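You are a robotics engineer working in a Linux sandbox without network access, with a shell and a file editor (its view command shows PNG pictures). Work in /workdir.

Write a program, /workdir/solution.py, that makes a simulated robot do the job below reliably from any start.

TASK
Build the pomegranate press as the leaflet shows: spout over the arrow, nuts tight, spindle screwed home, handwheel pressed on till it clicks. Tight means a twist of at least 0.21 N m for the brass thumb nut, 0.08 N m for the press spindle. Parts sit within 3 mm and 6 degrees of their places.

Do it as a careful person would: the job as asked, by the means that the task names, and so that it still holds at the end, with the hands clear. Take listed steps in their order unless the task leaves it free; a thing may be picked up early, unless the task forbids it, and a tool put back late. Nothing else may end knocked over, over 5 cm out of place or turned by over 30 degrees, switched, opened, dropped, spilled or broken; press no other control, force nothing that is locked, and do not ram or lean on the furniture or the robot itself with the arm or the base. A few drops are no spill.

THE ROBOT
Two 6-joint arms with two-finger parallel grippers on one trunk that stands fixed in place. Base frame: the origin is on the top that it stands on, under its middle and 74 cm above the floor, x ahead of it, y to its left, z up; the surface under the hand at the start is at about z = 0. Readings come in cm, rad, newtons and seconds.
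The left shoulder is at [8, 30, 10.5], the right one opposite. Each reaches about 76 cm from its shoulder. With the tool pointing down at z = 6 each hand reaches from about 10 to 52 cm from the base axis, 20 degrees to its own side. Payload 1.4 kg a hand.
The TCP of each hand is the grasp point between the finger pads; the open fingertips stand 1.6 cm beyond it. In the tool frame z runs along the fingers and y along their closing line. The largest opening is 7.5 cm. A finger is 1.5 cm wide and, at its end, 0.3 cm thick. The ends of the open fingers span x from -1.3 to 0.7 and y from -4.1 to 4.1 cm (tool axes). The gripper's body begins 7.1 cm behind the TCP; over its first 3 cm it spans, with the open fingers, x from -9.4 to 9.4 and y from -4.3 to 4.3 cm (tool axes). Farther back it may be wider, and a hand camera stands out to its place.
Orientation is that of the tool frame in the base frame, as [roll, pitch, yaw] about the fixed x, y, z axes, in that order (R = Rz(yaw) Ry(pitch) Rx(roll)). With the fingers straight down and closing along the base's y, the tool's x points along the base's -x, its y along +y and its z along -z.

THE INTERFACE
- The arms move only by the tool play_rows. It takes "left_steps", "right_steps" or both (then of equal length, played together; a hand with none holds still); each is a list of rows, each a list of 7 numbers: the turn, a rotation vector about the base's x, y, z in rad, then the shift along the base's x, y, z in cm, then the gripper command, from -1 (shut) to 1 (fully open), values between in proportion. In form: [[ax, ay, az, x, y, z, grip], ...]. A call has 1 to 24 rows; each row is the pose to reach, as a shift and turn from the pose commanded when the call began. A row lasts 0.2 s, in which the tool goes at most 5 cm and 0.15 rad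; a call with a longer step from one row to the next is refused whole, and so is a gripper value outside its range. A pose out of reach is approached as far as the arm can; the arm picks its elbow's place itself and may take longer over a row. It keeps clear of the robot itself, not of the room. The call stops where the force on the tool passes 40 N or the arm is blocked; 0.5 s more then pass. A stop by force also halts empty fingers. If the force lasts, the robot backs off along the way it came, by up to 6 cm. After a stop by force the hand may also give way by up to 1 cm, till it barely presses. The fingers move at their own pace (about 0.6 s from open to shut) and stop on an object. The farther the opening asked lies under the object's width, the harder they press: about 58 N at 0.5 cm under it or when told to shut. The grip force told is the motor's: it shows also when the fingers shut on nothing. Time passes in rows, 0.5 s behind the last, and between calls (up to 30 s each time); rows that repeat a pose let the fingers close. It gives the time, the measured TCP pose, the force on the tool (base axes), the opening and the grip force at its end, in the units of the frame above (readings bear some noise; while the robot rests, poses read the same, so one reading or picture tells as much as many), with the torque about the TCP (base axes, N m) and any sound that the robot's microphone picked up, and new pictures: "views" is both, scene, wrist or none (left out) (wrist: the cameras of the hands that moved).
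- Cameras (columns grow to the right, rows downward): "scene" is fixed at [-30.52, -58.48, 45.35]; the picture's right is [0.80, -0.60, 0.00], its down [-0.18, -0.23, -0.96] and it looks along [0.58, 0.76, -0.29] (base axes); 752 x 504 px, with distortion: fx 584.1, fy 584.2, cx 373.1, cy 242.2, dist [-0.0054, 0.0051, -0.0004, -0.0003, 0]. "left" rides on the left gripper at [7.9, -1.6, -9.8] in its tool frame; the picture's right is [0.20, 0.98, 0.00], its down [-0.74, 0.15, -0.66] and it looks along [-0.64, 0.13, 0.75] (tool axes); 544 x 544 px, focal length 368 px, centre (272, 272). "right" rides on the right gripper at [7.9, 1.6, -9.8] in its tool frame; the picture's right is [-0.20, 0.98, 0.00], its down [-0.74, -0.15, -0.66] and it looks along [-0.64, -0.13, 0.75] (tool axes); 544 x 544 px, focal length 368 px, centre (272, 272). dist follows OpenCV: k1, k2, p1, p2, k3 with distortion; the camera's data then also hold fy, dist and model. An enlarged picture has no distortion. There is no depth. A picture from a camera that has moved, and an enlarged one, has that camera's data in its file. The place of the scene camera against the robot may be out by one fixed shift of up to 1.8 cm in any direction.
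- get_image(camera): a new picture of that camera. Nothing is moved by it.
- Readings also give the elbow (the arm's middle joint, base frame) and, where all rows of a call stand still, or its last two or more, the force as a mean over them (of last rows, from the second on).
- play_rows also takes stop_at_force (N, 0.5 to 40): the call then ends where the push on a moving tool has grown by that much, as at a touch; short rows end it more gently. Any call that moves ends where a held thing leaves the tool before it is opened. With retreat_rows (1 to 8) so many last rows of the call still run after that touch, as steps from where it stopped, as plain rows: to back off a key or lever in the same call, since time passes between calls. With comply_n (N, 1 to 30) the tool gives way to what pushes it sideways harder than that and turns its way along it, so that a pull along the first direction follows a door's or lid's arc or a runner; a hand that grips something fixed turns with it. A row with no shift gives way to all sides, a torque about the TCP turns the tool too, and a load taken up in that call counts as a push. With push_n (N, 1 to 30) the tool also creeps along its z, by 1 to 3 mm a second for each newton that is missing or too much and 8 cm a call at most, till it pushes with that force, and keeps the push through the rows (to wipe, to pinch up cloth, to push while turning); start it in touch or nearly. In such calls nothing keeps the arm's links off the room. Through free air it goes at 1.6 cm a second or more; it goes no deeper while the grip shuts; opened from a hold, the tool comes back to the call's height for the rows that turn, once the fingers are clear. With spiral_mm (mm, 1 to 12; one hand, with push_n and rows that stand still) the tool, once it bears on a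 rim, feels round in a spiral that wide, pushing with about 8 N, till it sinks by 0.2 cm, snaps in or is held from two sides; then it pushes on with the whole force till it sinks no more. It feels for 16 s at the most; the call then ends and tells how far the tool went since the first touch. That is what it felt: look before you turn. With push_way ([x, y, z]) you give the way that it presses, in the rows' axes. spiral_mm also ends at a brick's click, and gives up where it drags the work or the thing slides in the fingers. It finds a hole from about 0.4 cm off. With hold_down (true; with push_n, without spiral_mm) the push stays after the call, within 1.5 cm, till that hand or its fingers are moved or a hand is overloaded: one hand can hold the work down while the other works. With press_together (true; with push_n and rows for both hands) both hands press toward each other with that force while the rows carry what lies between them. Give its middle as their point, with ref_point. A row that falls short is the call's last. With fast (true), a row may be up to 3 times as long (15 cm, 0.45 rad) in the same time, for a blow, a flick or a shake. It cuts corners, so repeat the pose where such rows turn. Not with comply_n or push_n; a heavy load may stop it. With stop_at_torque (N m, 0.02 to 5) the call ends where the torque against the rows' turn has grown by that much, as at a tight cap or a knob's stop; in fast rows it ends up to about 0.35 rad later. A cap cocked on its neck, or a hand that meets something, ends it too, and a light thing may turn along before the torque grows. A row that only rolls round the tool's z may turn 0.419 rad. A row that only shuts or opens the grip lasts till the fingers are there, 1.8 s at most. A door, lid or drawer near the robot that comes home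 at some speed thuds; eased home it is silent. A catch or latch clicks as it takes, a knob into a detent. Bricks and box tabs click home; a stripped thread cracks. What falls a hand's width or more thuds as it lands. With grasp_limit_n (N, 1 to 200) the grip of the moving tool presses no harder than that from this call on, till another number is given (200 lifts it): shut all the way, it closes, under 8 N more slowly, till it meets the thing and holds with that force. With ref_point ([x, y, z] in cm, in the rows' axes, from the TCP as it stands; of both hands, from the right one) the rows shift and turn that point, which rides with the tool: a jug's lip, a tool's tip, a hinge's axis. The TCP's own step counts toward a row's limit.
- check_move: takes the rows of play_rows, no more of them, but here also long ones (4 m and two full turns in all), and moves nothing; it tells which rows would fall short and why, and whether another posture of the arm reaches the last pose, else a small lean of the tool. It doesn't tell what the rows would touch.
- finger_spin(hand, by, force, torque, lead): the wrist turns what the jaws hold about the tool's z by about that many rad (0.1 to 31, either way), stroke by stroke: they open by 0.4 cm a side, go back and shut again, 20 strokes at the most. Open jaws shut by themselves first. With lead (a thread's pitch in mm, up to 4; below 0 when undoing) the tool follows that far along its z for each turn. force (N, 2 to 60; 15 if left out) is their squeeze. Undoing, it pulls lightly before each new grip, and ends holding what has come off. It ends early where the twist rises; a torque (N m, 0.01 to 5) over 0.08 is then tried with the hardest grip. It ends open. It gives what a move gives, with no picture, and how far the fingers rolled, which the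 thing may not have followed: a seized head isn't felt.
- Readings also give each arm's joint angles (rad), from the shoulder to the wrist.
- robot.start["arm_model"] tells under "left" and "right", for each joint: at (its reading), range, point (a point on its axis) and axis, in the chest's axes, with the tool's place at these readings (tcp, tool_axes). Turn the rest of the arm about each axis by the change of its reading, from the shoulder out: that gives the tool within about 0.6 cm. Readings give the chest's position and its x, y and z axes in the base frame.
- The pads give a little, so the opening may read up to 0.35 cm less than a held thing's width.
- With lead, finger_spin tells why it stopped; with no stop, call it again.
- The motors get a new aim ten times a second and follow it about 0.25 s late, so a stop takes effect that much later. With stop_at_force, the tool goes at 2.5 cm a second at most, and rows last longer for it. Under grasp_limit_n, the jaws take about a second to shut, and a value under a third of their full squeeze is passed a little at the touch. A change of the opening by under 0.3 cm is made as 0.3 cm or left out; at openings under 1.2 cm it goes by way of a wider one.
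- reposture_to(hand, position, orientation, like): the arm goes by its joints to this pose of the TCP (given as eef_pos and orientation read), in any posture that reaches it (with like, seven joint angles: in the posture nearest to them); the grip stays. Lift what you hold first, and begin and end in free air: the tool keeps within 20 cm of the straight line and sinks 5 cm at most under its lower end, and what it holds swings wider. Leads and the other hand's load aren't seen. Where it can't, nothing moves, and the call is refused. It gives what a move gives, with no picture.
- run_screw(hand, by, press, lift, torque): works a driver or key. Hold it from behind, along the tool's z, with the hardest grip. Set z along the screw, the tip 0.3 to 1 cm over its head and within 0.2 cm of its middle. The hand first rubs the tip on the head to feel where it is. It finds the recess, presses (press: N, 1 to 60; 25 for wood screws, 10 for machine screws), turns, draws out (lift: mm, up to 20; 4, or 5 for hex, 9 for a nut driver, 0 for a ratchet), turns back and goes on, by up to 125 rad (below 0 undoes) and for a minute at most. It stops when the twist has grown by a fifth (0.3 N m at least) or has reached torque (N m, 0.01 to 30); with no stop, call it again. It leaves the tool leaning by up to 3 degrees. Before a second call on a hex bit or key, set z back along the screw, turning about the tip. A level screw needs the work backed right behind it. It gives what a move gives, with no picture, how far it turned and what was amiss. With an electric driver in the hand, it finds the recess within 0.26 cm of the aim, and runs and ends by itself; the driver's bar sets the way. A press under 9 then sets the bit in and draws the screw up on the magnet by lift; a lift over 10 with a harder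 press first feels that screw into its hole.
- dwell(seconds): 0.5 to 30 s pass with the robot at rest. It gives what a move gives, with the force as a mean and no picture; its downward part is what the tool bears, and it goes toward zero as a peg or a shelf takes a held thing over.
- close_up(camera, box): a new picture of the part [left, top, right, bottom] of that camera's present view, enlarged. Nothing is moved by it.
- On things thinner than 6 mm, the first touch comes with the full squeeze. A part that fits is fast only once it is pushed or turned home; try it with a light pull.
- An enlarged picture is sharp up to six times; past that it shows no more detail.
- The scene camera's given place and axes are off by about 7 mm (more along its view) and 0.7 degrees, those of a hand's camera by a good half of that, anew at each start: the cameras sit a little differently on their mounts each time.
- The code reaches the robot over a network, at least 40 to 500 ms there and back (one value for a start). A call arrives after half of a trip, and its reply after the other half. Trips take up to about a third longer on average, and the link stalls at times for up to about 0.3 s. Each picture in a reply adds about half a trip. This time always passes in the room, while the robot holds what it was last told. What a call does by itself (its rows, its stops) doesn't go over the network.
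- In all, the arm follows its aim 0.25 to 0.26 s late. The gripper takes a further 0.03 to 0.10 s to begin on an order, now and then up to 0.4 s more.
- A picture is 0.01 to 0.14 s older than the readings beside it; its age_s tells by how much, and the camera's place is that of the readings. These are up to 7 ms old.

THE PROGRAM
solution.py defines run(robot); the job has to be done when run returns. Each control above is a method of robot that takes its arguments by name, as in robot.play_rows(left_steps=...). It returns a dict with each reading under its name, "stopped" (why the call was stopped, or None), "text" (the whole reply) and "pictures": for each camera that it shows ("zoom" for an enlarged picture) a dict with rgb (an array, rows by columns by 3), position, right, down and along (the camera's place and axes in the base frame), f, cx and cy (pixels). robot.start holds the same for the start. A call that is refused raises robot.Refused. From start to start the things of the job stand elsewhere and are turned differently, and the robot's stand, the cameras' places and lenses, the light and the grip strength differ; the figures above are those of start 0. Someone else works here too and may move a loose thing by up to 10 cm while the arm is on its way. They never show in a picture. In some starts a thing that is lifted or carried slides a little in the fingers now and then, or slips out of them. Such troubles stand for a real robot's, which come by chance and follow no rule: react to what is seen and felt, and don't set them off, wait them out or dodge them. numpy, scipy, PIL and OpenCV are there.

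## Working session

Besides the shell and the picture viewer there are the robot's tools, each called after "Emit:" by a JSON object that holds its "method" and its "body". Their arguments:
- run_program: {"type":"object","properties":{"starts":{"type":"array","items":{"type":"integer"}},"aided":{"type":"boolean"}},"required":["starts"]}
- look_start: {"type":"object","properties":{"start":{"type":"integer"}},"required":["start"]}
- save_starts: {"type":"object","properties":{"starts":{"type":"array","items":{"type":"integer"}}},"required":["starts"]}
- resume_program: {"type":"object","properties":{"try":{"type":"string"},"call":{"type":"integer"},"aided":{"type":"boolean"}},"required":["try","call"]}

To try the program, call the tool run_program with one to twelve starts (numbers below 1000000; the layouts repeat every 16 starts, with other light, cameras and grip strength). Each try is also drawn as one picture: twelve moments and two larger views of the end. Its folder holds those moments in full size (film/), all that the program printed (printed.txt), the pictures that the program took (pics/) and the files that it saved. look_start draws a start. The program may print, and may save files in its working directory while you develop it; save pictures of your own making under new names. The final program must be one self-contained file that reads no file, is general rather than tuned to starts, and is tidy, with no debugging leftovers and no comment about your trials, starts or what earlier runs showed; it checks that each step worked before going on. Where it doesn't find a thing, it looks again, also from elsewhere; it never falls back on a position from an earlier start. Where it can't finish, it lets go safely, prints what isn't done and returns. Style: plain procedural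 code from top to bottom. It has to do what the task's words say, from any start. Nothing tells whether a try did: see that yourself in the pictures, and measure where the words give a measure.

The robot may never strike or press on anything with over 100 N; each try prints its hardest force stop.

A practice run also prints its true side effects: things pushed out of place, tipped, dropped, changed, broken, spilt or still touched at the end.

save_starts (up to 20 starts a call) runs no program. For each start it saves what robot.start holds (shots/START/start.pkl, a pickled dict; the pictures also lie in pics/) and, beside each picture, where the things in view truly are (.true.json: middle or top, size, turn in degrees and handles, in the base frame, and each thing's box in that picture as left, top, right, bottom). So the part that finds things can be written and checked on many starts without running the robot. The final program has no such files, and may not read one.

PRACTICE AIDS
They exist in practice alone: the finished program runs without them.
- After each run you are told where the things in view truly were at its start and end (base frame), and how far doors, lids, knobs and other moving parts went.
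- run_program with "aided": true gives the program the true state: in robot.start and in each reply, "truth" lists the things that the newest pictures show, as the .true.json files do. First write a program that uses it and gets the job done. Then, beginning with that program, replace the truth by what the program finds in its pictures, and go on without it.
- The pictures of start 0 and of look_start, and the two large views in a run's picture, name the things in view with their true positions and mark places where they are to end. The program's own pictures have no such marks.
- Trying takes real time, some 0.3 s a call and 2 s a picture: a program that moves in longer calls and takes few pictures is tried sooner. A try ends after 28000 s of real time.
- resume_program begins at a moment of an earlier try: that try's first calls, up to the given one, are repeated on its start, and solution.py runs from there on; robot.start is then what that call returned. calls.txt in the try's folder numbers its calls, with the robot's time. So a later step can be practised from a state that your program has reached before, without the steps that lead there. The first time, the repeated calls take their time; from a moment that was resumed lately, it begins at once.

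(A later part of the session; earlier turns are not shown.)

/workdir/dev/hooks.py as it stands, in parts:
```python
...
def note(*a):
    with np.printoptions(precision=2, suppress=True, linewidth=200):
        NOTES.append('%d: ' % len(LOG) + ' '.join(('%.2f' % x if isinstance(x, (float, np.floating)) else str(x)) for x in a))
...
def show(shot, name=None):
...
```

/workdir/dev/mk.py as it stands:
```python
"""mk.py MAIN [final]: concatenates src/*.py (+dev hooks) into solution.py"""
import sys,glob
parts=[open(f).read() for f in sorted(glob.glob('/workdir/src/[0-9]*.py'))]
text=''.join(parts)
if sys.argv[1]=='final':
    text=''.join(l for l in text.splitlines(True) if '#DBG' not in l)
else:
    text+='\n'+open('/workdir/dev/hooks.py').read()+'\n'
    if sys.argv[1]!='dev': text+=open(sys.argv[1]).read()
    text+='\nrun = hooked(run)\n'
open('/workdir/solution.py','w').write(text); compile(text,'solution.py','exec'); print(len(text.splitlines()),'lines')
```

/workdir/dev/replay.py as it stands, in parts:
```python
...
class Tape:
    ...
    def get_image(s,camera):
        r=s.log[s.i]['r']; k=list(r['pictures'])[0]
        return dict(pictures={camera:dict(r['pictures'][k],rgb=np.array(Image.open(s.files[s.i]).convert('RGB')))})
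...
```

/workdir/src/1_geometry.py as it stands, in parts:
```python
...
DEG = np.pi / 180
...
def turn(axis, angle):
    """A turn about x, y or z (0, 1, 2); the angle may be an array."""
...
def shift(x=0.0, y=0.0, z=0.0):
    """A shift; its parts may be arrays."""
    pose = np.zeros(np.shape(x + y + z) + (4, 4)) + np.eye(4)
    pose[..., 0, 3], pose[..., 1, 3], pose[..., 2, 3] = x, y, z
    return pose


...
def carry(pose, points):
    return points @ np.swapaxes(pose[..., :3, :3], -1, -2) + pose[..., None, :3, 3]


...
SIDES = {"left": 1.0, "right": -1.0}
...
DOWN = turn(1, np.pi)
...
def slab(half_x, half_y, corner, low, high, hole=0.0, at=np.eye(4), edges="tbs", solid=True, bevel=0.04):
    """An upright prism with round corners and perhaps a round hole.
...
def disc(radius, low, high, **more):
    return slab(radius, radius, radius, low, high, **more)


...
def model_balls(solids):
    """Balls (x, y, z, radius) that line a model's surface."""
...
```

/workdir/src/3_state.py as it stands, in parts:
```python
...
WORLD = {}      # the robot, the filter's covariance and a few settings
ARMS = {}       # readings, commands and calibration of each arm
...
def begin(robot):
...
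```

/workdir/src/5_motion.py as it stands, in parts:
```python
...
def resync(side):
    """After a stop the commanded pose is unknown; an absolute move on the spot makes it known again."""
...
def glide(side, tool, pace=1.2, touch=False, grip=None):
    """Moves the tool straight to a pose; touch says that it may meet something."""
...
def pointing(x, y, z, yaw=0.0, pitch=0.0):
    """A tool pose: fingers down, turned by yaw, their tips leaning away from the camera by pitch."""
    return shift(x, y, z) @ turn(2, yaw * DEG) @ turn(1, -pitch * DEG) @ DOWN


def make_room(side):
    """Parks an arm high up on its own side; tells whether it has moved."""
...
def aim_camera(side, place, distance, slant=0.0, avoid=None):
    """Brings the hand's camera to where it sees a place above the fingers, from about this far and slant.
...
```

View /workdir/tmp/a.png

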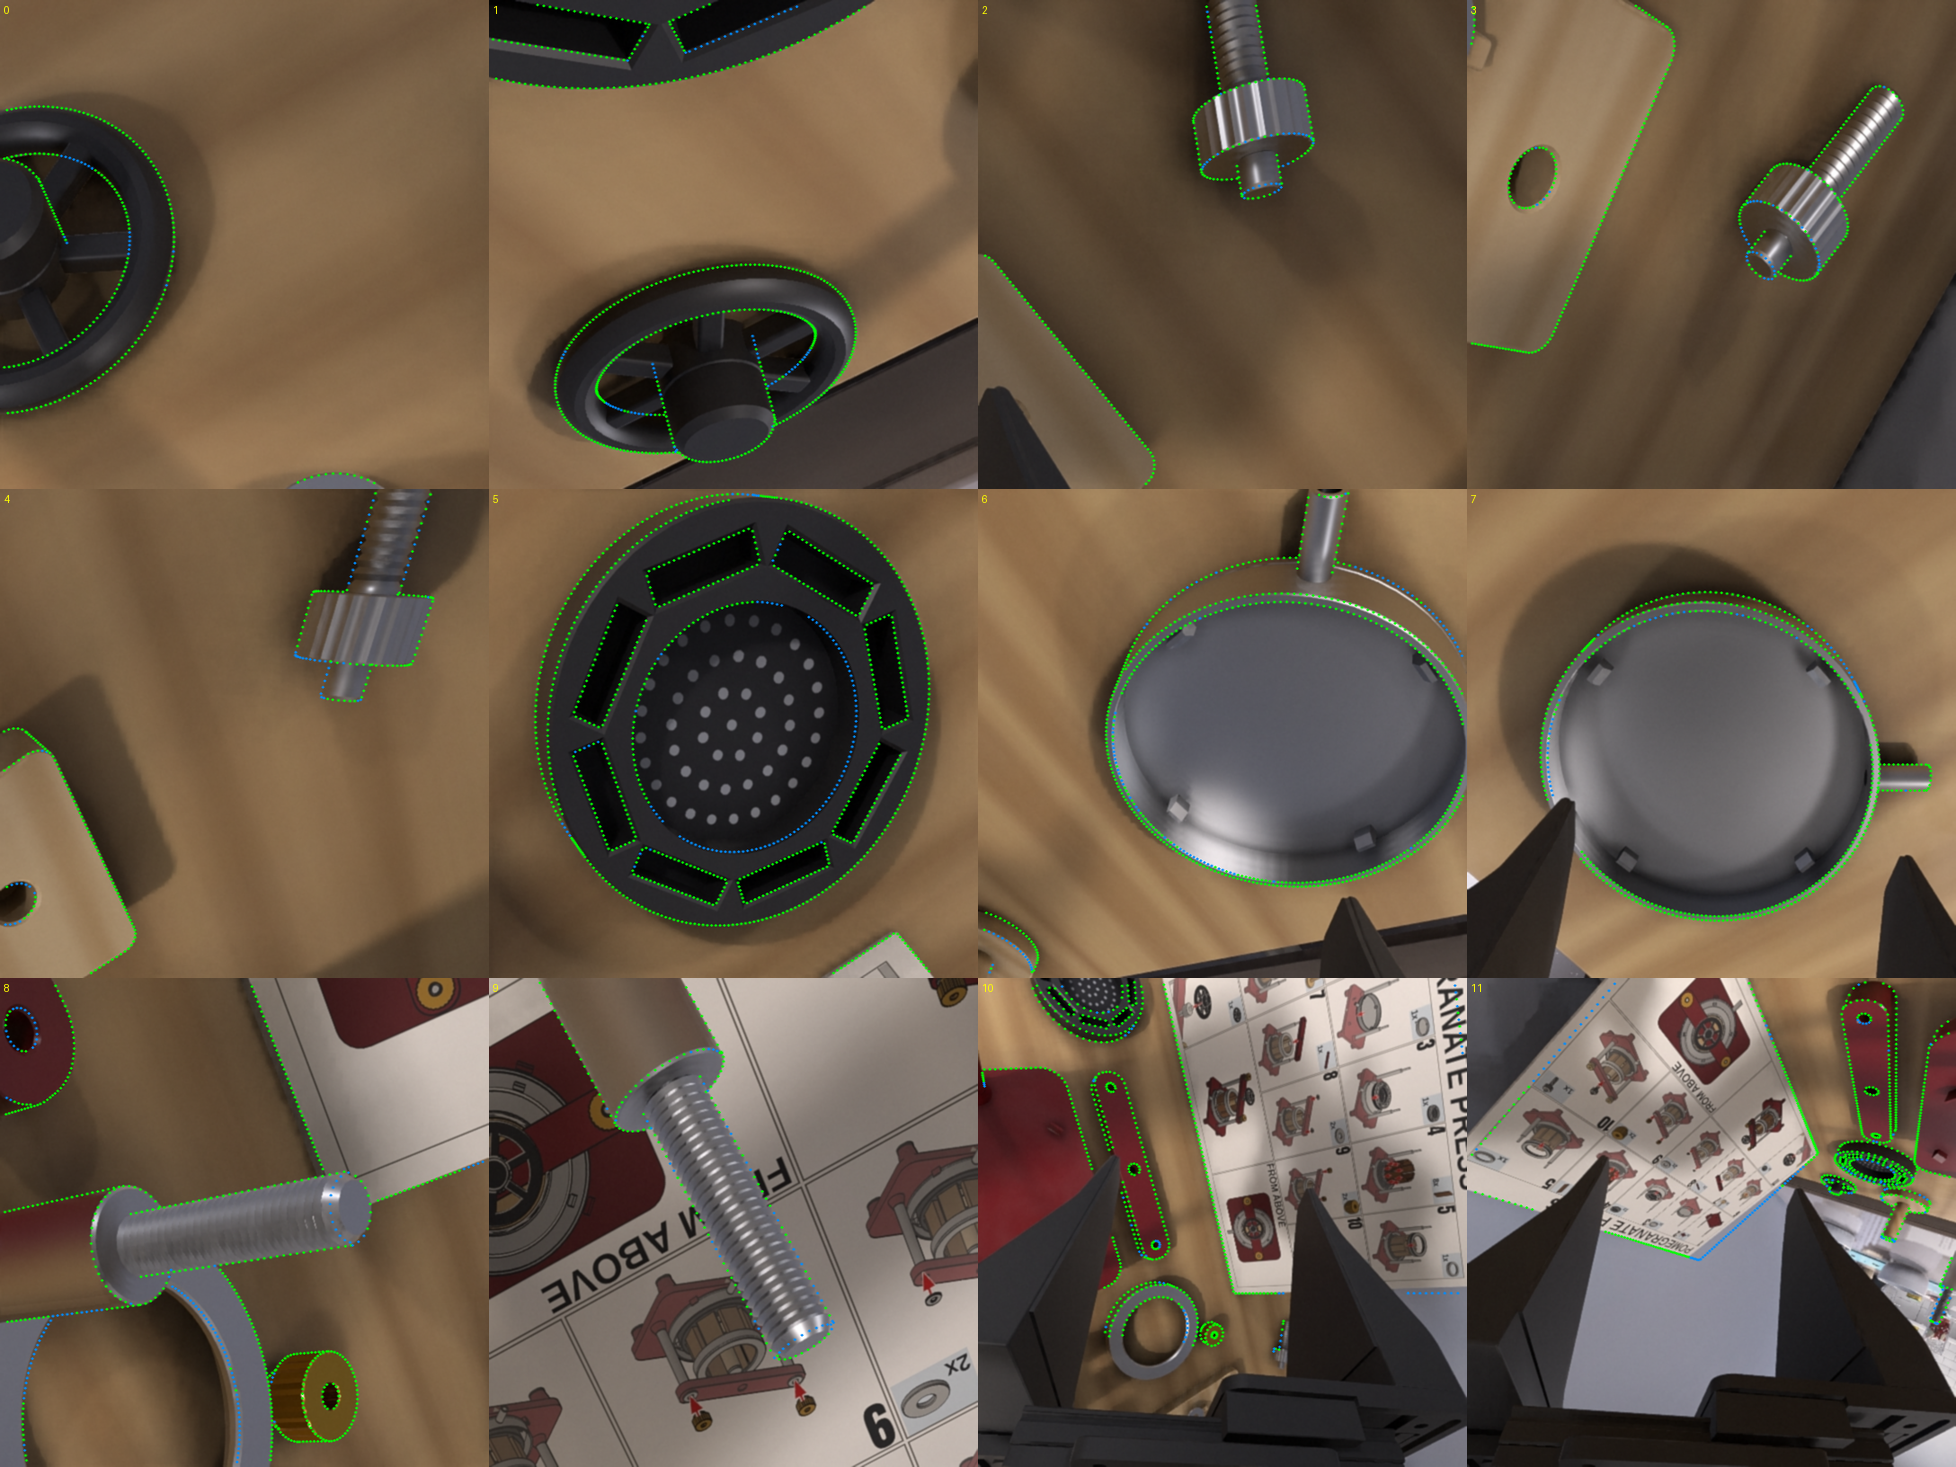

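```bash
cd /workdir && cp src/2_parts.py dev/parts_with_D.py && cat > src/2_parts.py <<'EOF'


# ---------------------------------------------------------------- the parts

ROUND = 24      # a round part looks the same after any turn; it is planned in this many steps
ANY = (-9, 9)
# Ranges of log(red / green), log(green / blue) and log(green) against the gripper's grey.
RED, BLACK, STEEL = [ANY, ANY, ANY], [ANY, ANY, ANY], [ANY, ANY, ANY]
BRASS, OAK, PINE, WHITE = [ANY, ANY, ANY], [ANY, ANY, ANY], [ANY, ANY, ANY], [ANY, ANY, ANY]


def kind_of(solids, colour, folds=1, two_ended=False, rests=(), perch=0.03, share=0.5):
    """A model with the turns about z that leave it alike (folds), the ways in which it can lie besides
    standing, how high it may perch on other things, and the share of its edges that a picture has to show."""
    balls = model_balls(solids)
    middle = (balls[:, :3].min(0) + balls[:, :3].max(0)) / 2
    alike = turn(2, np.arange(folds) * 2 * np.pi / folds)
    if two_ended:
        alike = np.vstack([alike, alike @ shift(z=2 * middle[2]) @ DOWN])
    return dict(solids=solids, colour=colour, folds=folds, alike=alike, rests=[np.eye(4), *rests], perch=perch,
                share=share, balls=balls, middle=middle, radius=(norm(balls[:, :3] - middle, axis=1) + balls[:, 3]).max())


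def lying(height, tilt, along):
    """The pose of a part that is tipped over by tilt, with the point along its axis at this height."""
    return shift(z=height) @ turn(0, tilt * DEG) @ shift(z=-along)


def cut_out(half_x, half_y, corner, top, at):
    return slab(half_x, half_y, corner, top - 0.5, top, at=at, edges="c", solid=False, bevel=0)


def moved_by(solids, pose):
    return [dict(piece, at=pose @ piece["at"], middle=carry(pose, piece["middle"][None])[0]) for piece in solids]


POSTS = [shift(-9.2), shift(9.2)]
SLOTS = [turn(2, k * np.pi / 4) @ shift(y=4.4) for k in range(8)]
RACK_PLACES = [shift(x, y, 0.5) for x in (-6.75, -2.25, 2.25, 6.75) for y in (-2.4, 2.4)]
BLOCK_PLACES = [shift(0.6, y, 2.5) for y in (-2, 2)]
KINDS = {
    "base": kind_of([slab(11, 7.5, 2, 2.8, 4, bevel=0.15), slab(10.6, 7.1, 1.8, 0, 3, edges="")] + [piece for at in POSTS for piece in (
        disc(1.1, 3.9, 5.2, at=at, edges=""), disc(0.75, 5.2, 16, at=at, edges="ts"),
        disc(0.4, 16, 19.6, at=at, edges="ts", bevel=0.1))], RED, 2),
    "pan": kind_of([disc(7, 0, 2.15, hole=6.72, edges="tbsT"), disc(6.9, 0, 0.3, edges=""),
                    disc(0.55, 7, 9.4, at=shift(z=0.85) @ turn(0, np.pi / 2), edges="ts")], STEEL),
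    "floor": kind_of([disc(5.7, 0, 1.75, hole=3.35, edges="tbsT", bevel=0.08), disc(3.5, 0, 0.4, edges="")]
                     + [cut_out(1.48, 0.43, 0.02, 1.65, at) for at in SLOTS], BLACK, 8),
    "stave": kind_of([slab(1.45, 0.385, 0.06, 0, 7.5, bevel=0.06)], OAK, 2, True, [lying(0.39, 90, 3.75)], perch=0.3),
    "hoop": kind_of([disc(5.56, 0, 1.8, hole=5.25, bevel=0.08), disc(5.5, 1.45, 1.8, hole=4.07, edges="T")], STEEL, ROUND),
    "plunger": kind_of([disc(3.85, 0, 1.3, bevel=0.1), disc(1.1, 1.3, 8.27, edges="ts")], PINE, ROUND,
                       rests=[lying(2.6, 111.5, 3.8)]),
    "bar": kind_of([slab(10.9, 1.7, 1.56, 0, 1.57, bevel=0.1), cut_out(0.65, 0.65, 0.65, 1.57, shift())]
                   + [cut_out(0.49, 0.49, 0.49, 1.57, at) for at in POSTS], RED, 2),
    "washer": kind_of([disc(1.2, 0, 0.25, hole=0.43, edges="tbT")], STEEL, ROUND, True),
    "nut": kind_of([disc(1.38, 0.64, 2, hole=0.4, edges="tbsT"), disc(0.96, 0, 0.66, hole=0.4, edges="bsB")], BRASS, ROUND,
                   rests=[lying(1.38, 90, 1.2), lying(0, 180, 2)], perch=0.6),
    "spindle": kind_of([disc(0.6, 0, 4.4, edges="bs", bevel=0.12), disc(1.4, 4.4, 6), disc(0.5, 6, 7, edges="ts", bevel=0.08)],
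                       STEEL, ROUND, rests=[lying(1.25, 80, 3.7)], perch=0.3),
    "wheel": kind_of([disc(3.56, 0, 0.86, hole=2.63, edges="tbTB", bevel=0.42), disc(2.8, 0.2, 0.7, edges=""),
                      disc(1.2, 0, 2.36, edges="ts", bevel=0.3)], BLACK, ROUND),
    "rack": kind_of([slab(9.5, 4, 1.05, 0, 1.9)], PINE, 2),
    "block": kind_of([slab(8.5, 4, 0.6, 0, 1.72), cut_out(0.68, 0.68, 0.68, 1.72, shift(5.75))]
                     + [slab(2, 0.3, 0.05, -0.8, 0, at=at, edges="") for at in BLOCK_PLACES], PINE),
    "leaflet": kind_of([slab(21, 14.6, 0.02, -0.2, 0, at=shift(z=0.3) @ turn(0, 63 * DEG) @ shift(y=14.6), edges="t")], WHITE),
    "housing": kind_of([slab(8.5, 7, 1.2, 0, 10, edges="ts")], WHITE, 2),
}
for holder, kind, places, colour in (("rack", "stave", RACK_PLACES, PINE), ("block", "washer", BLOCK_PLACES, PINE)):
    KINDS["full " + holder] = kind_of(KINDS[holder]["solids"] + [piece for place in places for piece in moved_by(
        KINDS[kind]["solids"], place)], colour, KINDS[holder]["folds"])
EOF
cat > dev/e4.py <<'EOF'
def run(robot):
    begin(robot)
    for side in SIDES:
        robot.get_image(camera=side)
        glide(side, pointing(36, 29.5*SIDES[side], 29, 0, 32), 3.0); resync(side)
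    WORLD["keep_out"] = [slab(45, 130, 1, -5, 20, at=shift(50)), slab(10, 130, 1, -5, 32, at=shift(66))]
    make_room("right")
    for side, places in (("left", [(42, 28), (45, 55), (45, 80), (20, 75), (18, 52), (18, 4), (42, 4), (55, -5)]), ("right", [(20, -22), (45, -22)])):
        for x, y in places:
            ok = aim_camera(side, np.array([x, y, 0.0]), 40)
            note(side, x, y, ok, ARMS[side]["joints"], ARMS[side]["slack"]/DEG)
            if ok: robot.get_image(camera=side)
EOF
python dev/mk.py dev/e4.py
```

```text
1098 lines
```

Emit:
{"method": "run_program", "body": {"starts": [17,19,21,22,23,25,26,27,28,29,30,31], "aided": true}}

```text
start 17: the program ran to its end; ended at 71 s after 31 calls; force stops 0; side effects: none; picture: runs/010_start17/film.png
truly, at the start (base frame, cm): juice pan middle [12.2, 46.5, 1.1], turned -4.0 degrees; basket floor middle [44.6, 48.5, 0.9], turned -86.0 degrees; oak stave middle [15.7, 9.0, 4.3], turned -96.0 degrees; oak stave middle [15.3, 4.5, 4.3], turned -96.0 degrees; oak stave middle [14.8, 0.1, 4.3], turned -96.0 degrees; oak stave middle [14.3, -4.4, 4.3], turned -96.0 degrees; oak stave middle [20.5, 8.5, 4.3], turned -96.0 degrees; oak stave middle [20.0, 4.0, 4.3], turned -96.0 degrees; oak stave middle [19.6, -0.4, 4.3], turned -96.0 degrees; oak stave middle [19.1, -4.9, 4.3], turned -96.0 degrees; basket hoop middle [44.2, 8.1, 0.9], turned -98.0 degrees; pressing plunger middle [32.2, 58.3, 4.2], turned -77.0 degrees; crossbar middle [44.2, 29.5, 0.8], turned -99.0 degrees; brass thumb nut middle [25.5, -13.0, 1.0], turned -172.0 degrees; press spindle middle [55.7, 0.0, 1.2], turned -114.0 degrees; handwheel middle [56.7, 60.9, 1.2], turned 169.0 degrees
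truly, at the end (base frame, cm): juice pan middle [12.2, 46.5, 1.1], turned -4.0 degrees; basket floor middle [44.6, 48.5, 0.9], turned -86.0 degrees; oak stave middle [15.3, 4.5, 4.3], turned -96.0 degrees; oak stave middle [14.8, 0.1, 4.3], turned -96.0 degrees; oak stave middle [14.3, -4.4, 4.3], turned -96.0 degrees; oak stave middle [20.5, 8.5, 4.3], turned -96.0 degrees; oak stave middle [20.0, 4.0, 4.3], turned -96.0 degrees; oak stave middle [19.6, -0.4, 4.3], turned -96.0 degrees; oak stave middle [19.1, -4.9, 4.3], turned -96.0 degrees; basket hoop middle [44.2, 8.1, 0.9], turned -98.0 degrees; pressing plunger middle [32.2, 58.3, 4.2], turned -77.0 degrees; crossbar middle [44.2, 29.5, 0.8], turned -99.0 degrees; washer middle [37.1, -2.9, 2.7], turned -96.0 degrees; washer middle [36.7, -6.9, 2.7], turned -96.0 degrees; brass thumb nut middle [17.2, 15.7, 1.0], turned -51.0 degrees; brass thumb nut middle [25.5, -13.0, 1.0], turned -172.0 degrees
calls 31 cpu 7

start 19: the program ran to its end; ended at 76 s after 31 calls; force stops 0; side effects: none; picture: runs/010_start19/film.png
truly, at the start (base frame, cm): juice pan middle [27.6, 52.3, 1.1], turned -110.0 degrees; basket floor middle [45.0, 48.5, 0.9], turned -90.0 degrees; oak stave middle [17.4, 12.1, 4.3], turned -110.0 degrees; oak stave middle [15.8, 7.9, 4.3], turned -110.0 degrees; oak stave middle [14.3, 3.6, 4.3], turned -110.0 degrees; oak stave middle [12.7, -0.6, 4.3], turned -110.0 degrees; oak stave middle [21.9, 10.4, 4.3], turned -110.0 degrees; oak stave middle [20.3, 6.2, 4.3], turned -110.0 degrees; oak stave middle [18.8, 2.0, 4.3], turned -110.0 degrees; oak stave middle [17.3, -2.2, 4.3], turned -110.0 degrees; basket hoop middle [33.8, 8.0, 0.9], turned -83.0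 degrees; pressing plunger middle [45.9, 61.8, 4.2], turned -114.0 degrees; crossbar middle [46.8, 28.4, 0.8], turned -95.0 degrees; washer middle [41.1, -3.0, 2.7], turned -90.0 degrees; washer middle [41.1, -7.0, 2.7], turned -90.0 degrees; brass thumb nut middle [30.8, -12.5, 1.0], turned -115.0 degrees
truly, at the end (base frame, cm): juice pan middle [27.6, 52.3, 1.1], turned -110.0 degrees; basket floor middle [45.0, 48.5, 0.9], turned -90.0 degrees; oak stave middle [15.8, 7.9, 4.3], turned -110.0 degrees; oak stave middle [14.3, 3.6, 4.3], turned -110.0 degrees; oak stave middle [12.7, -0.6, 4.3], turned -110.0 degrees; oak stave middle [21.9, 10.4, 4.3], turned -110.0 degrees; oak stave middle [20.3, 6.2, 4.3], turned -110.0 degrees; oak stave middle [18.8, 2.0, 4.3], turned -110.0 degrees; oak stave middle [17.3, -2.2, 4.3], turned -110.0 degrees; basket hoop middle [33.8, 8.0, 0.9], turned -83.0 degrees; pressing plunger middle [45.9, 61.8, 4.2], turned -114.0 degrees; crossbar middle [46.8, 28.4, 0.8], turned -95.0 degrees; washer middle [41.1, -3.0, 2.7], turned -90.0 degrees; washer middle [41.1, -7.0, 2.7], turned -90.0 degrees; brass thumb nut middle [30.8, -12.5, 1.0], turned -115.0 degrees; brass thumb nut middle [52.8, -2.9, 1.0], turned 57.0 degrees
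calls 31 cpu 7

start 21: the program ran to its end; ended at 81 s after 31 calls; force stops 0; side effects: none; picture: runs/010_start21/film.png
truly, at the start (base frame, cm): juice pan middle [27.1, 48.7, 1.1], turned -90.0 degrees; basket floor middle [43.5, 48.0, 0.9], turned -87.0 degrees; oak stave middle [14.2, 11.6, 4.3], turned -81.0 degrees; oak stave middle [14.9, 7.1, 4.3], turned -81.0 degrees; oak stave middle [15.6, 2.7, 4.3], turned -81.0 degrees; oak stave middle [16.4, -1.8, 4.3], turned -81.0 degrees; oak stave middle [18.9, 12.3, 4.3], turned -81.0 degrees; oak stave middle [19.6, 7.9, 4.3], turned -81.0 degrees; oak stave middle [20.4, 3.5, 4.3], turned -81.0 degrees; oak stave middle [21.1, -1.0, 4.3], turned -81.0 degrees; basket hoop middle [41.6, 6.4, 0.9], turned -88.0 degrees; pressing plunger middle [41.5, 62.2, 4.2], turned 0.0 degrees; crossbar middle [42.0, 26.9, 0.8], turned -83.0 degrees; brass thumb nut middle [45.9, 22.6, 1.0], turned 169.0 degrees; brass thumb nut middle [17.8, -10.9, 1.0], turned -102.0 degrees; press spindle middle [27.3, -6.8, 1.2], turned -57.0 degrees
truly, at the end (base frame, cm): juice pan middle [27.1, 48.7, 1.1], turned -90.0 degrees; basket floor middle [43.5, 48.0, 0.9], turned -87.0 degrees; oak stave middle [14.9, 7.1, 4.3], turned -81.0 degrees; oak stave middle [15.6, 2.7, 4.3], turned -81.0 degrees; oak stave middle [16.4, -1.8, 4.3], turned -81.0 degrees; oak stave middle [18.9, 12.3, 4.3], turned -81.0 degrees; oak stave middle [19.6, 7.9, 4.3], turned -81.0 degrees; oak stave middle [20.4, 3.5, 4.3], turned -81.0 degrees; oak stave middle [21.1, -1.0, 4.3], turned -81.0 degrees; basket hoop middle [41.6, 6.4, 0.9], turned -88.0 degrees; pressing plunger middle [41.5, 62.2, 4.2], turned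 0.0 degrees; crossbar middle [42.0, 26.9, 0.8], turned -83.0 degrees; washer middle [48.0, -4.3, 2.7], turned -82.0 degrees; washer middle [48.5, -8.3, 2.7], turned -82.0 degrees; brass thumb nut middle [45.9, 22.6, 1.0], turned 169.0 degrees; brass thumb nut middle [17.8, -10.9, 1.0], turned -102.0 degrees
calls 31 cpu 7

start 22: the program ran to its end; ended at 71 s after 31 calls; force stops 0; side effects: none; picture: runs/010_start22/film.png
truly, at the start (base frame, cm): juice pan middle [19.8, 50.5, 1.1], turned -84.0 degrees; basket floor middle [43.1, 48.8, 0.9], turned -72.0 degrees; oak stave middle [14.9, 11.3, 4.3], turned -82.0 degrees; oak stave middle [15.6, 6.9, 4.3], turned -82.0 degrees; oak stave middle [16.2, 2.4, 4.3], turned -82.0 degrees; oak stave middle [16.9, -2.0, 4.3], turned -82.0 degrees; oak stave middle [19.7, 12.0, 4.3], turned -82.0 degrees; oak stave middle [20.3, 7.6, 4.3], turned -82.0 degrees; oak stave middle [21.0, 3.1, 4.3], turned -82.0 degrees; oak stave middle [21.6, -1.4, 4.3], turned -82.0 degrees; basket hoop middle [43.0, 7.9, 0.9], turned -82.0 degrees; pressing plunger middle [34.7, 62.2, 4.2], turned -82.0 degrees; crossbar middle [43.3, 28.1, 0.8], turned -80.0 degrees; washer middle [40.5, -5.2, 2.7], turned -89.0 degrees; washer middle [40.5, -9.2, 2.7], turned -89.0 degrees; brass thumb nut middle [41.6, 5.6, 1.0], turned 89.0 degrees
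truly, at the end (base frame, cm): juice pan middle [19.8, 50.5, 1.1], turned -84.0 degrees; basket floor middle [43.1, 48.8, 0.9], turned -72.0 degrees; oak stave middle [14.9, 11.3, 4.3], turned -82.0 degrees; oak stave middle [15.6, 6.9, 4.3], turned -82.0 degrees; oak stave middle [16.2, 2.4, 4.3], turned -82.0 degrees; oak stave middle [16.9, -2.0, 4.3], turned -82.0 degrees; oak stave middle [20.3, 7.6, 4.3], turned -82.0 degrees; oak stave middle [21.0, 3.1, 4.3], turned -82.0 degrees; oak stave middle [21.6, -1.4, 4.3], turned -82.0 degrees; basket hoop middle [43.0, 7.9, 0.9], turned -82.0 degrees; pressing plunger middle [34.7, 62.2, 4.2], turned -82.0 degrees; crossbar middle [43.3, 28.1, 0.8], turned -80.0 degrees; washer middle [40.5, -5.2, 2.7], turned -89.0 degrees; washer middle [40.5, -9.2, 2.7], turned -89.0 degrees; brass thumb nut middle [41.6, 5.6, 1.0], turned 89.0 degrees; brass thumb nut middle [45.4, 12.1, 2.8], turned 108.0 degrees
calls 31 cpu 7

start 23: the program ran to its end; ended at 73 s after 31 calls; force stops 0; side effects: none; picture: runs/010_start23/film.png
truly, at the start (base frame, cm): juice pan middle [14.0, 50.9, 1.1], turned 61.0 degrees; basket floor middle [41.0, 50.1, 0.9], turned 90.0 degrees; oak stave middle [23.5, 12.0, 4.3], turned -91.0 degrees; oak stave middle [23.4, 7.5, 4.3], turned -91.0 degrees; oak stave middle [23.3, 3.0, 4.3], turned -91.0 degrees; oak stave middle [23.2, -1.5, 4.3], turned -91.0 degrees; oak stave middle [28.3, 11.9, 4.3], turned -91.0 degrees; oak stave middle [28.2, 7.4, 4.3], turned -91.0 degrees; oak stave middle [28.1, 2.9, 4.3], turned -91.0 degrees; oak stave middle [28.0, -1.6, 4.3], turned -91.0 degrees; basket hoop middle [38.6, 8.2, 0.9], turned -96.0 degrees;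 pressing plunger middle [38.5, 62.4, 4.2], turned -79.0 degrees; crossbar middle [44.3, 29.5, 0.8], turned 82.0 degrees; washer middle [45.5, -6.5, 2.7], turned -96.0 degrees; washer middle [45.1, -10.5, 2.7], turned -96.0 degrees; brass thumb nut middle [17.6, -5.4, 1.0], turned -141.0 degrees
truly, at the end (base frame, cm): juice pan middle [14.0, 50.9, 1.1], turned 61.0 degrees; basket floor middle [41.0, 50.1, 0.9], turned 90.0 degrees; oak stave middle [23.5, 12.0, 4.3], turned -91.0 degrees; oak stave middle [23.4, 7.5, 4.3], turned -91.0 degrees; oak stave middle [23.3, 3.0, 4.3], turned -91.0 degrees; oak stave middle [23.2, -1.5, 4.3], turned -91.0 degrees; oak stave middle [28.3, 11.9, 4.3], turned -91.0 degrees; oak stave middle [28.2, 7.4, 4.3], turned -91.0 degrees; oak stave middle [28.1, 2.9, 4.3], turned -91.0 degrees; oak stave middle [28.0, -1.6, 4.3], turned -91.0 degrees; basket hoop middle [38.6, 8.2, 0.9], turned -96.0 degrees; pressing plunger middle [38.5, 62.4, 4.2], turned -79.0 degrees; crossbar middle [44.3, 29.5, 0.8], turned 82.0 degrees; washer middle [45.5, -6.5, 2.7], turned -96.0 degrees; washer middle [45.1, -10.5, 2.7], turned -96.0 degrees; brass thumb nut middle [17.6, -5.4, 1.0], turned -141.0 degrees
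calls 31 cpu 7

start 25: the program ran to its end; ended at 73 s after 31 calls; force stops 0; side effects: none; picture: runs/010_start25/film.png
truly, at the start (base frame, cm): juice pan middle [23.0, 33.1, 1.1], turned -96.0 degrees; basket floor middle [42.6, 29.3, 0.9], turned -103.0 degrees; oak stave middle [19.1, -10.4, 4.3], turned -89.0 degrees; oak stave middle [19.1, -14.9, 4.3], turned -89.0 degrees; oak stave middle [19.2, -19.4, 4.3], turned -89.0 degrees; oak stave middle [19.2, -23.9, 4.3], turned -89.0 degrees; oak stave middle [23.9, -10.3, 4.3], turned -89.0 degrees; oak stave middle [23.9, -14.8, 4.3], turned -89.0 degrees; oak stave middle [24.0, -19.3, 4.3], turned -89.0 degrees; basket hoop middle [38.1, -12.6, 0.9], turned -5.0 degrees; pressing plunger middle [37.4, 43.2, 4.2], turned -89.0 degrees; crossbar middle [44.2, 9.0, 0.8], turned -100.0 degrees; washer middle [42.2, -23.1, 2.7], turned -94.0 degrees; washer middle [41.9, -27.1, 2.7], turned -94.0 degrees; brass thumb nut middle [39.8, 4.6, 1.3], turned -91.0 degrees; brass thumb nut middle [43.2, -5.2, 1.0], turned 38.0 degrees
truly, at the end (base frame, cm): juice pan middle [23.0, 33.1, 1.1], turned -96.0 degrees; basket floor middle [42.6, 29.3, 0.9], turned -103.0 degrees; oak stave middle [19.1, -10.4, 4.3], turned -89.0 degrees; oak stave middle [19.1, -14.9, 4.3], turned -89.0 degrees; oak stave middle [19.2, -19.4, 4.3], turned -89.0 degrees; oak stave middle [19.2, -23.9, 4.3], turned -89.0 degrees; oak stave middle [23.9, -10.3, 4.3], turned -89.0 degrees; oak stave middle [23.9, -14.8, 4.3], turned -89.0 degrees; oak stave middle [24.0, -19.3, 4.3], turned -89.0 degrees; oak stave middle [24.0, -23.8, 4.3], turned -89.0 degrees; basket hoop middle [38.1, -12.6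, 0.9], turned -5.0 degrees; pressing plunger middle [37.4, 43.2, 4.2], turned -89.0 degrees; crossbar middle [44.2, 9.0, 0.8], turned -100.0 degrees; washer middle [42.2, -23.1, 2.7], turned -94.0 degrees; washer middle [41.9, -27.1, 2.7], turned -94.0 degrees; brass thumb nut middle [39.8, 4.6, 1.3], turned -91.0 degrees
calls 31 cpu 7

start 26: the program ran to its end; ended at 72 s after 31 calls; force stops 0; side effects: none; picture: runs/010_start26/film.png
truly, at the start (base frame, cm): juice pan middle [24.1, 29.4, 1.1], turned -4.0 degrees; basket floor middle [43.0, 28.2, 0.9], turned -101.0 degrees; oak stave middle [21.7, -8.8, 4.3], turned -89.0 degrees; oak stave middle [21.8, -13.3, 4.3], turned -89.0 degrees; oak stave middle [21.8, -17.8, 4.3], turned -89.0 degrees; oak stave middle [21.9, -22.3, 4.3], turned -89.0 degrees; oak stave middle [26.6, -13.3, 4.3], turned -89.0 degrees; oak stave middle [26.6, -17.8, 4.3], turned -89.0 degrees; oak stave middle [26.7, -22.3, 4.3], turned -89.0 degrees; basket hoop middle [43.8, -12.3, 0.9], turned 175.0 degrees; pressing plunger middle [41.8, 46.0, 4.2], turned -131.0 degrees; crossbar middle [44.0, 8.8, 0.8], turned -76.0 degrees; washer middle [44.3, -25.4, 2.7], turned -72.0 degrees; washer middle [45.6, -29.2, 2.7], turned -72.0 degrees; brass thumb nut middle [12.9, -14.4, 1.0], turned -107.0 degrees; brass thumb nut middle [15.7, -23.0, 1.0], turned 57.0 degrees
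truly, at the end (base frame, cm): juice pan middle [24.1, 29.4, 1.1], turned -4.0 degrees; basket floor middle [43.0, 28.2, 0.9], turned -101.0 degrees; oak stave middle [21.7, -8.8, 4.3], turned -89.0 degrees; oak stave middle [21.8, -13.3, 4.3], turned -89.0 degrees; oak stave middle [21.8, -17.8, 4.3], turned -89.0 degrees; oak stave middle [21.9, -22.3, 4.3], turned -89.0 degrees; oak stave middle [26.5, -8.8, 4.3], turned -89.0 degrees; oak stave middle [26.6, -13.3, 4.3], turned -89.0 degrees; oak stave middle [26.6, -17.8, 4.3], turned -89.0 degrees; oak stave middle [26.7, -22.3, 4.3], turned -89.0 degrees; basket hoop middle [43.8, -12.3, 0.9], turned 175.0 degrees; pressing plunger middle [41.8, 46.0, 4.2], turned -131.0 degrees; crossbar middle [44.0, 8.8, 0.8], turned -76.0 degrees; washer middle [44.3, -25.4, 2.7], turned -72.0 degrees; washer middle [45.6, -29.2, 2.7], turned -72.0 degrees; brass thumb nut middle [12.9, -14.4, 1.0], turned -107.0 degrees
calls 31 cpu 7

start 27: the program ran to its end; ended at 77 s after 31 calls; force stops 0; side effects: none; picture: runs/010_start27/film.png
truly, at the start (base frame, cm): juice pan middle [16.6, 48.3, 1.1], turned -87.0 degrees; basket floor middle [45.0, 49.9, 0.9], turned -87.0 degrees; oak stave middle [21.0, 7.6, 4.3], turned -79.0 degrees; oak stave middle [21.8, 3.1, 4.3], turned -79.0 degrees; oak stave middle [22.6, -1.3, 4.3], turned -79.0 degrees; oak stave middle [23.4, -5.7, 4.3], turned -79.0 degrees; oak stave middle [25.7, 8.4, 4.3], turned -79.0 degrees; oak stave middle [26.5, 4.0, 4.3], turned -79.0 degrees; oak stave middle [27.3, -0.4, 4.3], turned -79.0 degrees; oak stave middle [28.1, -4.8, 4.3], turned -79.0 degrees; basket hoop middle [37.4, 9.0, 0.9], turned -90.0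 degrees; pressing plunger middle [40.6, 62.4, 4.2], turned -83.0 degrees; crossbar middle [45.0, 29.0, 0.8], turned -79.0 degrees; washer middle [44.2, -4.2, 2.7], turned -103.0 degrees; washer middle [43.3, -8.1, 2.7], turned -103.0 degrees; brass thumb nut middle [48.4, 9.4, 1.0], turned -95.0 degrees
truly, at the end (base frame, cm): juice pan middle [16.6, 48.3, 1.1], turned -87.0 degrees; basket floor middle [45.0, 49.9, 0.9], turned -87.0 degrees; oak stave middle [21.0, 7.6, 4.3], turned -79.0 degrees; oak stave middle [21.8, 3.1, 4.3], turned -79.0 degrees; oak stave middle [22.6, -1.3, 4.3], turned -79.0 degrees; oak stave middle [23.4, -5.7, 4.3], turned -79.0 degrees; oak stave middle [25.7, 8.4, 4.3], turned -79.0 degrees; oak stave middle [26.5, 4.0, 4.3], turned -79.0 degrees; oak stave middle [27.3, -0.4, 4.3], turned -79.0 degrees; oak stave middle [28.1, -4.8, 4.3], turned -79.0 degrees; basket hoop middle [37.4, 9.0, 0.9], turned -90.0 degrees; pressing plunger middle [40.6, 62.4, 4.2], turned -83.0 degrees; crossbar middle [45.0, 29.0, 0.8], turned -79.0 degrees; washer middle [44.2, -4.2, 2.7], turned -103.0 degrees; washer middle [43.3, -8.1, 2.7], turned -103.0 degrees; brass thumb nut middle [48.4, 9.4, 1.0], turned -95.0 degrees
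calls 31 cpu 7

start 28: the program ran to its end; ended at 68 s after 31 calls; force stops 0; side effects: none; picture: runs/010_start28/film.png
truly, at the start (base frame, cm): juice pan middle [18.5, 53.8, 1.1], turned 55.0 degrees; basket floor middle [38.3, 48.1, 0.9], turned -71.0 degrees; oak stave middle [22.1, 10.3, 4.3], turned -90.0 degrees; oak stave middle [22.1, 5.8, 4.3], turned -90.0 degrees; oak stave middle [22.1, 1.3, 4.3], turned -90.0 degrees; oak stave middle [22.1, -3.2, 4.3], turned -90.0 degrees; oak stave middle [26.9, 10.3, 4.3], turned -90.0 degrees; oak stave middle [26.9, 5.8, 4.3], turned -90.0 degrees; oak stave middle [26.9, 1.3, 4.3], turned -90.0 degrees; oak stave middle [26.9, -3.2, 4.3], turned -90.0 degrees; basket hoop middle [39.2, 7.8, 0.9], turned 179.0 degrees; pressing plunger middle [36.8, 61.8, 4.2], turned -69.0 degrees; crossbar middle [43.4, 27.2, 0.8], turned -80.0 degrees; washer middle [40.3, -3.7, 2.7], turned -88.0 degrees; washer middle [40.4, -7.7, 2.7], turned -88.0 degrees; brass thumb nut middle [16.4, 6.3, 1.0], turned 144.0 degrees
truly, at the end (base frame, cm): juice pan middle [18.5, 53.8, 1.1], turned 55.0 degrees; basket floor middle [38.3, 48.1, 0.9], turned -71.0 degrees; oak stave middle [22.1, 10.3, 4.3], turned -90.0 degrees; oak stave middle [22.1, 5.8, 4.3], turned -90.0 degrees; oak stave middle [22.1, 1.3, 4.3], turned -90.0 degrees; oak stave middle [22.1, -3.2, 4.3], turned -90.0 degrees; oak stave middle [26.9, 10.3, 4.3], turned -90.0 degrees; oak stave middle [26.9, 5.8, 4.3], turned -90.0 degrees; oak stave middle [26.9, 1.3, 4.3], turned -90.0 degrees; oak stave middle [26.9, -3.2, 4.3], turned -90.0 degrees; basket hoop middle [39.2, 7.8, 0.9], turned 179.0 degrees; pressing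 plunger middle [36.8, 61.8, 4.2], turned -69.0 degrees; crossbar middle [43.4, 27.2, 0.8], turned -80.0 degrees; washer middle [40.3, -3.7, 2.7], turned -88.0 degrees; washer middle [40.4, -7.7, 2.7], turned -88.0 degrees; brass thumb nut middle [16.4, 6.3, 1.0], turned 144.0 degrees
calls 31 cpu 7

start 29: the program ran to its end; ended at 70 s after 31 calls; force stops 0; side effects: none; picture: runs/010_start29/film.png
truly, at the start (base frame, cm): juice pan middle [13.2, 51.6, 1.1], turned -133.0 degrees; basket floor middle [41.3, 48.0, 0.9], turned -103.0 degrees; oak stave middle [13.5, 23.2, 4.3], turned -95.0 degrees; oak stave middle [13.1, 18.8, 4.3], turned -95.0 degrees; oak stave middle [12.6, 14.3, 4.3], turned -95.0 degrees; oak stave middle [12.2, 9.8, 4.3], turned -95.0 degrees; oak stave middle [18.3, 22.8, 4.3], turned -95.0 degrees; oak stave middle [17.8, 18.3, 4.3], turned -95.0 degrees; oak stave middle [17.4, 13.8, 4.3], turned -95.0 degrees; oak stave middle [17.0, 9.4, 4.3], turned -95.0 degrees; basket hoop middle [43.0, 8.2, 0.9], turned -93.0 degrees; pressing plunger middle [43.3, 62.6, 4.2], turned -92.0 degrees; crossbar middle [41.6, 28.3, 0.8], turned -86.0 degrees; washer middle [35.6, -5.5, 2.7], turned -96.0 degrees; washer middle [35.2, -9.5, 2.7], turned -96.0 degrees; brass thumb nut middle [42.8, -4.3, 2.8], turned -18.0 degrees
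truly, at the end (base frame, cm): juice pan middle [13.2, 51.6, 1.1], turned -133.0 degrees; basket floor middle [41.3, 48.0, 0.9], turned -103.0 degrees; oak stave middle [13.5, 23.2, 4.3], turned -95.0 degrees; oak stave middle [13.1, 18.8, 4.3], turned -95.0 degrees; oak stave middle [12.6, 14.3, 4.3], turned -95.0 degrees; oak stave middle [12.2, 9.8, 4.3], turned -95.0 degrees; oak stave middle [17.4, 13.8, 4.3], turned -95.0 degrees; oak stave middle [17.0, 9.4, 4.3], turned -95.0 degrees; basket hoop middle [43.0, 8.2, 0.9], turned -93.0 degrees; pressing plunger middle [43.3, 62.6, 4.2], turned -92.0 degrees; crossbar middle [41.6, 28.3, 0.8], turned -86.0 degrees; washer middle [35.6, -5.5, 2.7], turned -96.0 degrees; washer middle [35.2, -9.5, 2.7], turned -96.0 degrees; brass thumb nut middle [42.8, -4.3, 2.8], turned -18.0 degrees; brass thumb nut middle [45.6, 17.8, 1.0], turned 161.0 degrees; press spindle middle [51.8, -6.7, 1.2], turned -161.0 degrees
calls 31 cpu 7

start 30: the program ran to its end; ended at 69 s after 31 calls; force stops 0; side effects: none; picture: runs/010_start30/film.png
truly, at the start (base frame, cm): juice pan middle [20.5, 50.6, 1.1], turned -87.0 degrees; basket floor middle [45.2, 49.3, 0.9], turned -87.0 degrees; oak stave middle [14.5, 7.7, 4.3], turned -55.0 degrees; oak stave middle [17.1, 4.0, 4.3], turned -55.0 degrees; oak stave middle [19.7, 0.4, 4.3], turned -55.0 degrees; oak stave middle [22.3, -3.3, 4.3], turned -55.0 degrees; oak stave middle [18.5, 10.5, 4.3], turned -55.0 degrees; oak stave middle [21.1, 6.8, 4.3], turned -55.0 degrees; oak stave middle [23.6, 3.1, 4.3], turned -55.0 degrees; oak stave middle [26.2, -0.6, 4.3], turned -55.0 degrees; basket hoop middle [39.0, 6.4, 0.9], turned -102.0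 degrees; crossbar middle [44.9, 29.9, 0.8], turned 96.0 degrees; washer middle [45.1, -4.4, 2.7], turned -89.0 degrees; washer middle [45.2, -8.4, 2.7], turned -89.0 degrees; brass thumb nut middle [52.3, 2.2, 1.0], turned 115.0 degrees; brass thumb nut middle [43.9, 17.5, 1.0], turned -78.0 degrees
truly, at the end (base frame, cm): juice pan middle [20.5, 50.6, 1.1], turned -87.0 degrees; basket floor middle [45.2, 49.3, 0.9], turned -87.0 degrees; oak stave middle [14.5, 7.7, 4.3], turned -55.0 degrees; oak stave middle [17.1, 4.0, 4.3], turned -55.0 degrees; oak stave middle [19.7, 0.4, 4.3], turned -55.0 degrees; oak stave middle [22.3, -3.3, 4.3], turned -55.0 degrees; oak stave middle [18.5, 10.5, 4.3], turned -55.0 degrees; oak stave middle [21.1, 6.8, 4.3], turned -55.0 degrees; oak stave middle [23.6, 3.1, 4.3], turned -55.0 degrees; oak stave middle [26.2, -0.6, 4.3], turned -55.0 degrees; basket hoop middle [39.0, 6.4, 0.9], turned -102.0 degrees; pressing plunger middle [36.9, 62.7, 4.2], turned -80.0 degrees; crossbar middle [44.9, 29.9, 0.8], turned 96.0 degrees; washer middle [45.1, -4.4, 2.7], turned -89.0 degrees; washer middle [45.2, -8.4, 2.7], turned -89.0 degrees; brass thumb nut middle [52.3, 2.2, 1.0], turned 115.0 degrees
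calls 31 cpu 7

start 31: the program ran to its end; ended at 69 s after 31 calls; force stops 0; side effects: none; picture: runs/010_start31/film.png
truly, at the start (base frame, cm): juice pan middle [11.4, 51.0, 1.1], turned -109.0 degrees; basket floor middle [38.8, 46.8, 0.9], turned -89.0 degrees; oak stave middle [23.2, 8.6, 4.3], turned -100.0 degrees; oak stave middle [22.4, 4.2, 4.3], turned -100.0 degrees; oak stave middle [21.6, -0.3, 4.3], turned -100.0 degrees; oak stave middle [20.8, -4.7, 4.3], turned -100.0 degrees; oak stave middle [27.9, 7.8, 4.3], turned -100.0 degrees; oak stave middle [27.1, 3.3, 4.3], turned -100.0 degrees; oak stave middle [26.3, -1.1, 4.3], turned -100.0 degrees; oak stave middle [25.5, -5.5, 4.3], turned -100.0 degrees; basket hoop middle [40.0, 8.0, 0.9], turned -88.0 degrees; crossbar middle [44.4, 27.6, 0.8], turned 77.0 degrees; washer middle [42.3, -4.4, 2.7], turned -71.0 degrees; washer middle [43.6, -8.2, 2.7], turned -71.0 degrees; brass thumb nut middle [46.9, 15.0, 1.0], turned 103.0 degrees; brass thumb nut middle [13.5, 2.7, 1.0], turned 98.0 degrees
truly, at the end (base frame, cm): juice pan middle [11.4, 51.0, 1.1], turned -109.0 degrees; basket floor middle [38.8, 46.8, 0.9], turned -89.0 degrees; oak stave middle [23.2, 8.6, 4.3], turned -100.0 degrees; oak stave middle [22.4, 4.2, 4.3], turned -100.0 degrees; oak stave middle [21.6, -0.3, 4.3], turned -100.0 degrees; oak stave middle [20.8, -4.7, 4.3], turned -100.0 degrees; oak stave middle [27.9, 7.8, 4.3], turned -100.0 degrees; oak stave middle [27.1, 3.3, 4.3], turned -100.0 degrees; oak stave middle [26.3, -1.1, 4.3], turned -100.0 degrees; oak stave middle [25.5, -5.5, 4.3], turned -100.0 degrees; basket hoop middle [40.0, 8.0, 0.9], turned -88.0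 degrees; pressing plunger middle [30.7, 60.2, 4.2], turned -51.0 degrees; crossbar middle [44.4, 27.6, 0.8], turned 77.0 degrees; washer middle [42.3, -4.4, 2.7], turned -71.0 degrees; washer middle [43.6, -8.2, 2.7], turned -71.0 degrees; brass thumb nut middle [46.9, 15.0, 1.0], turned 103.0 degrees
calls 31 cpu 7
```

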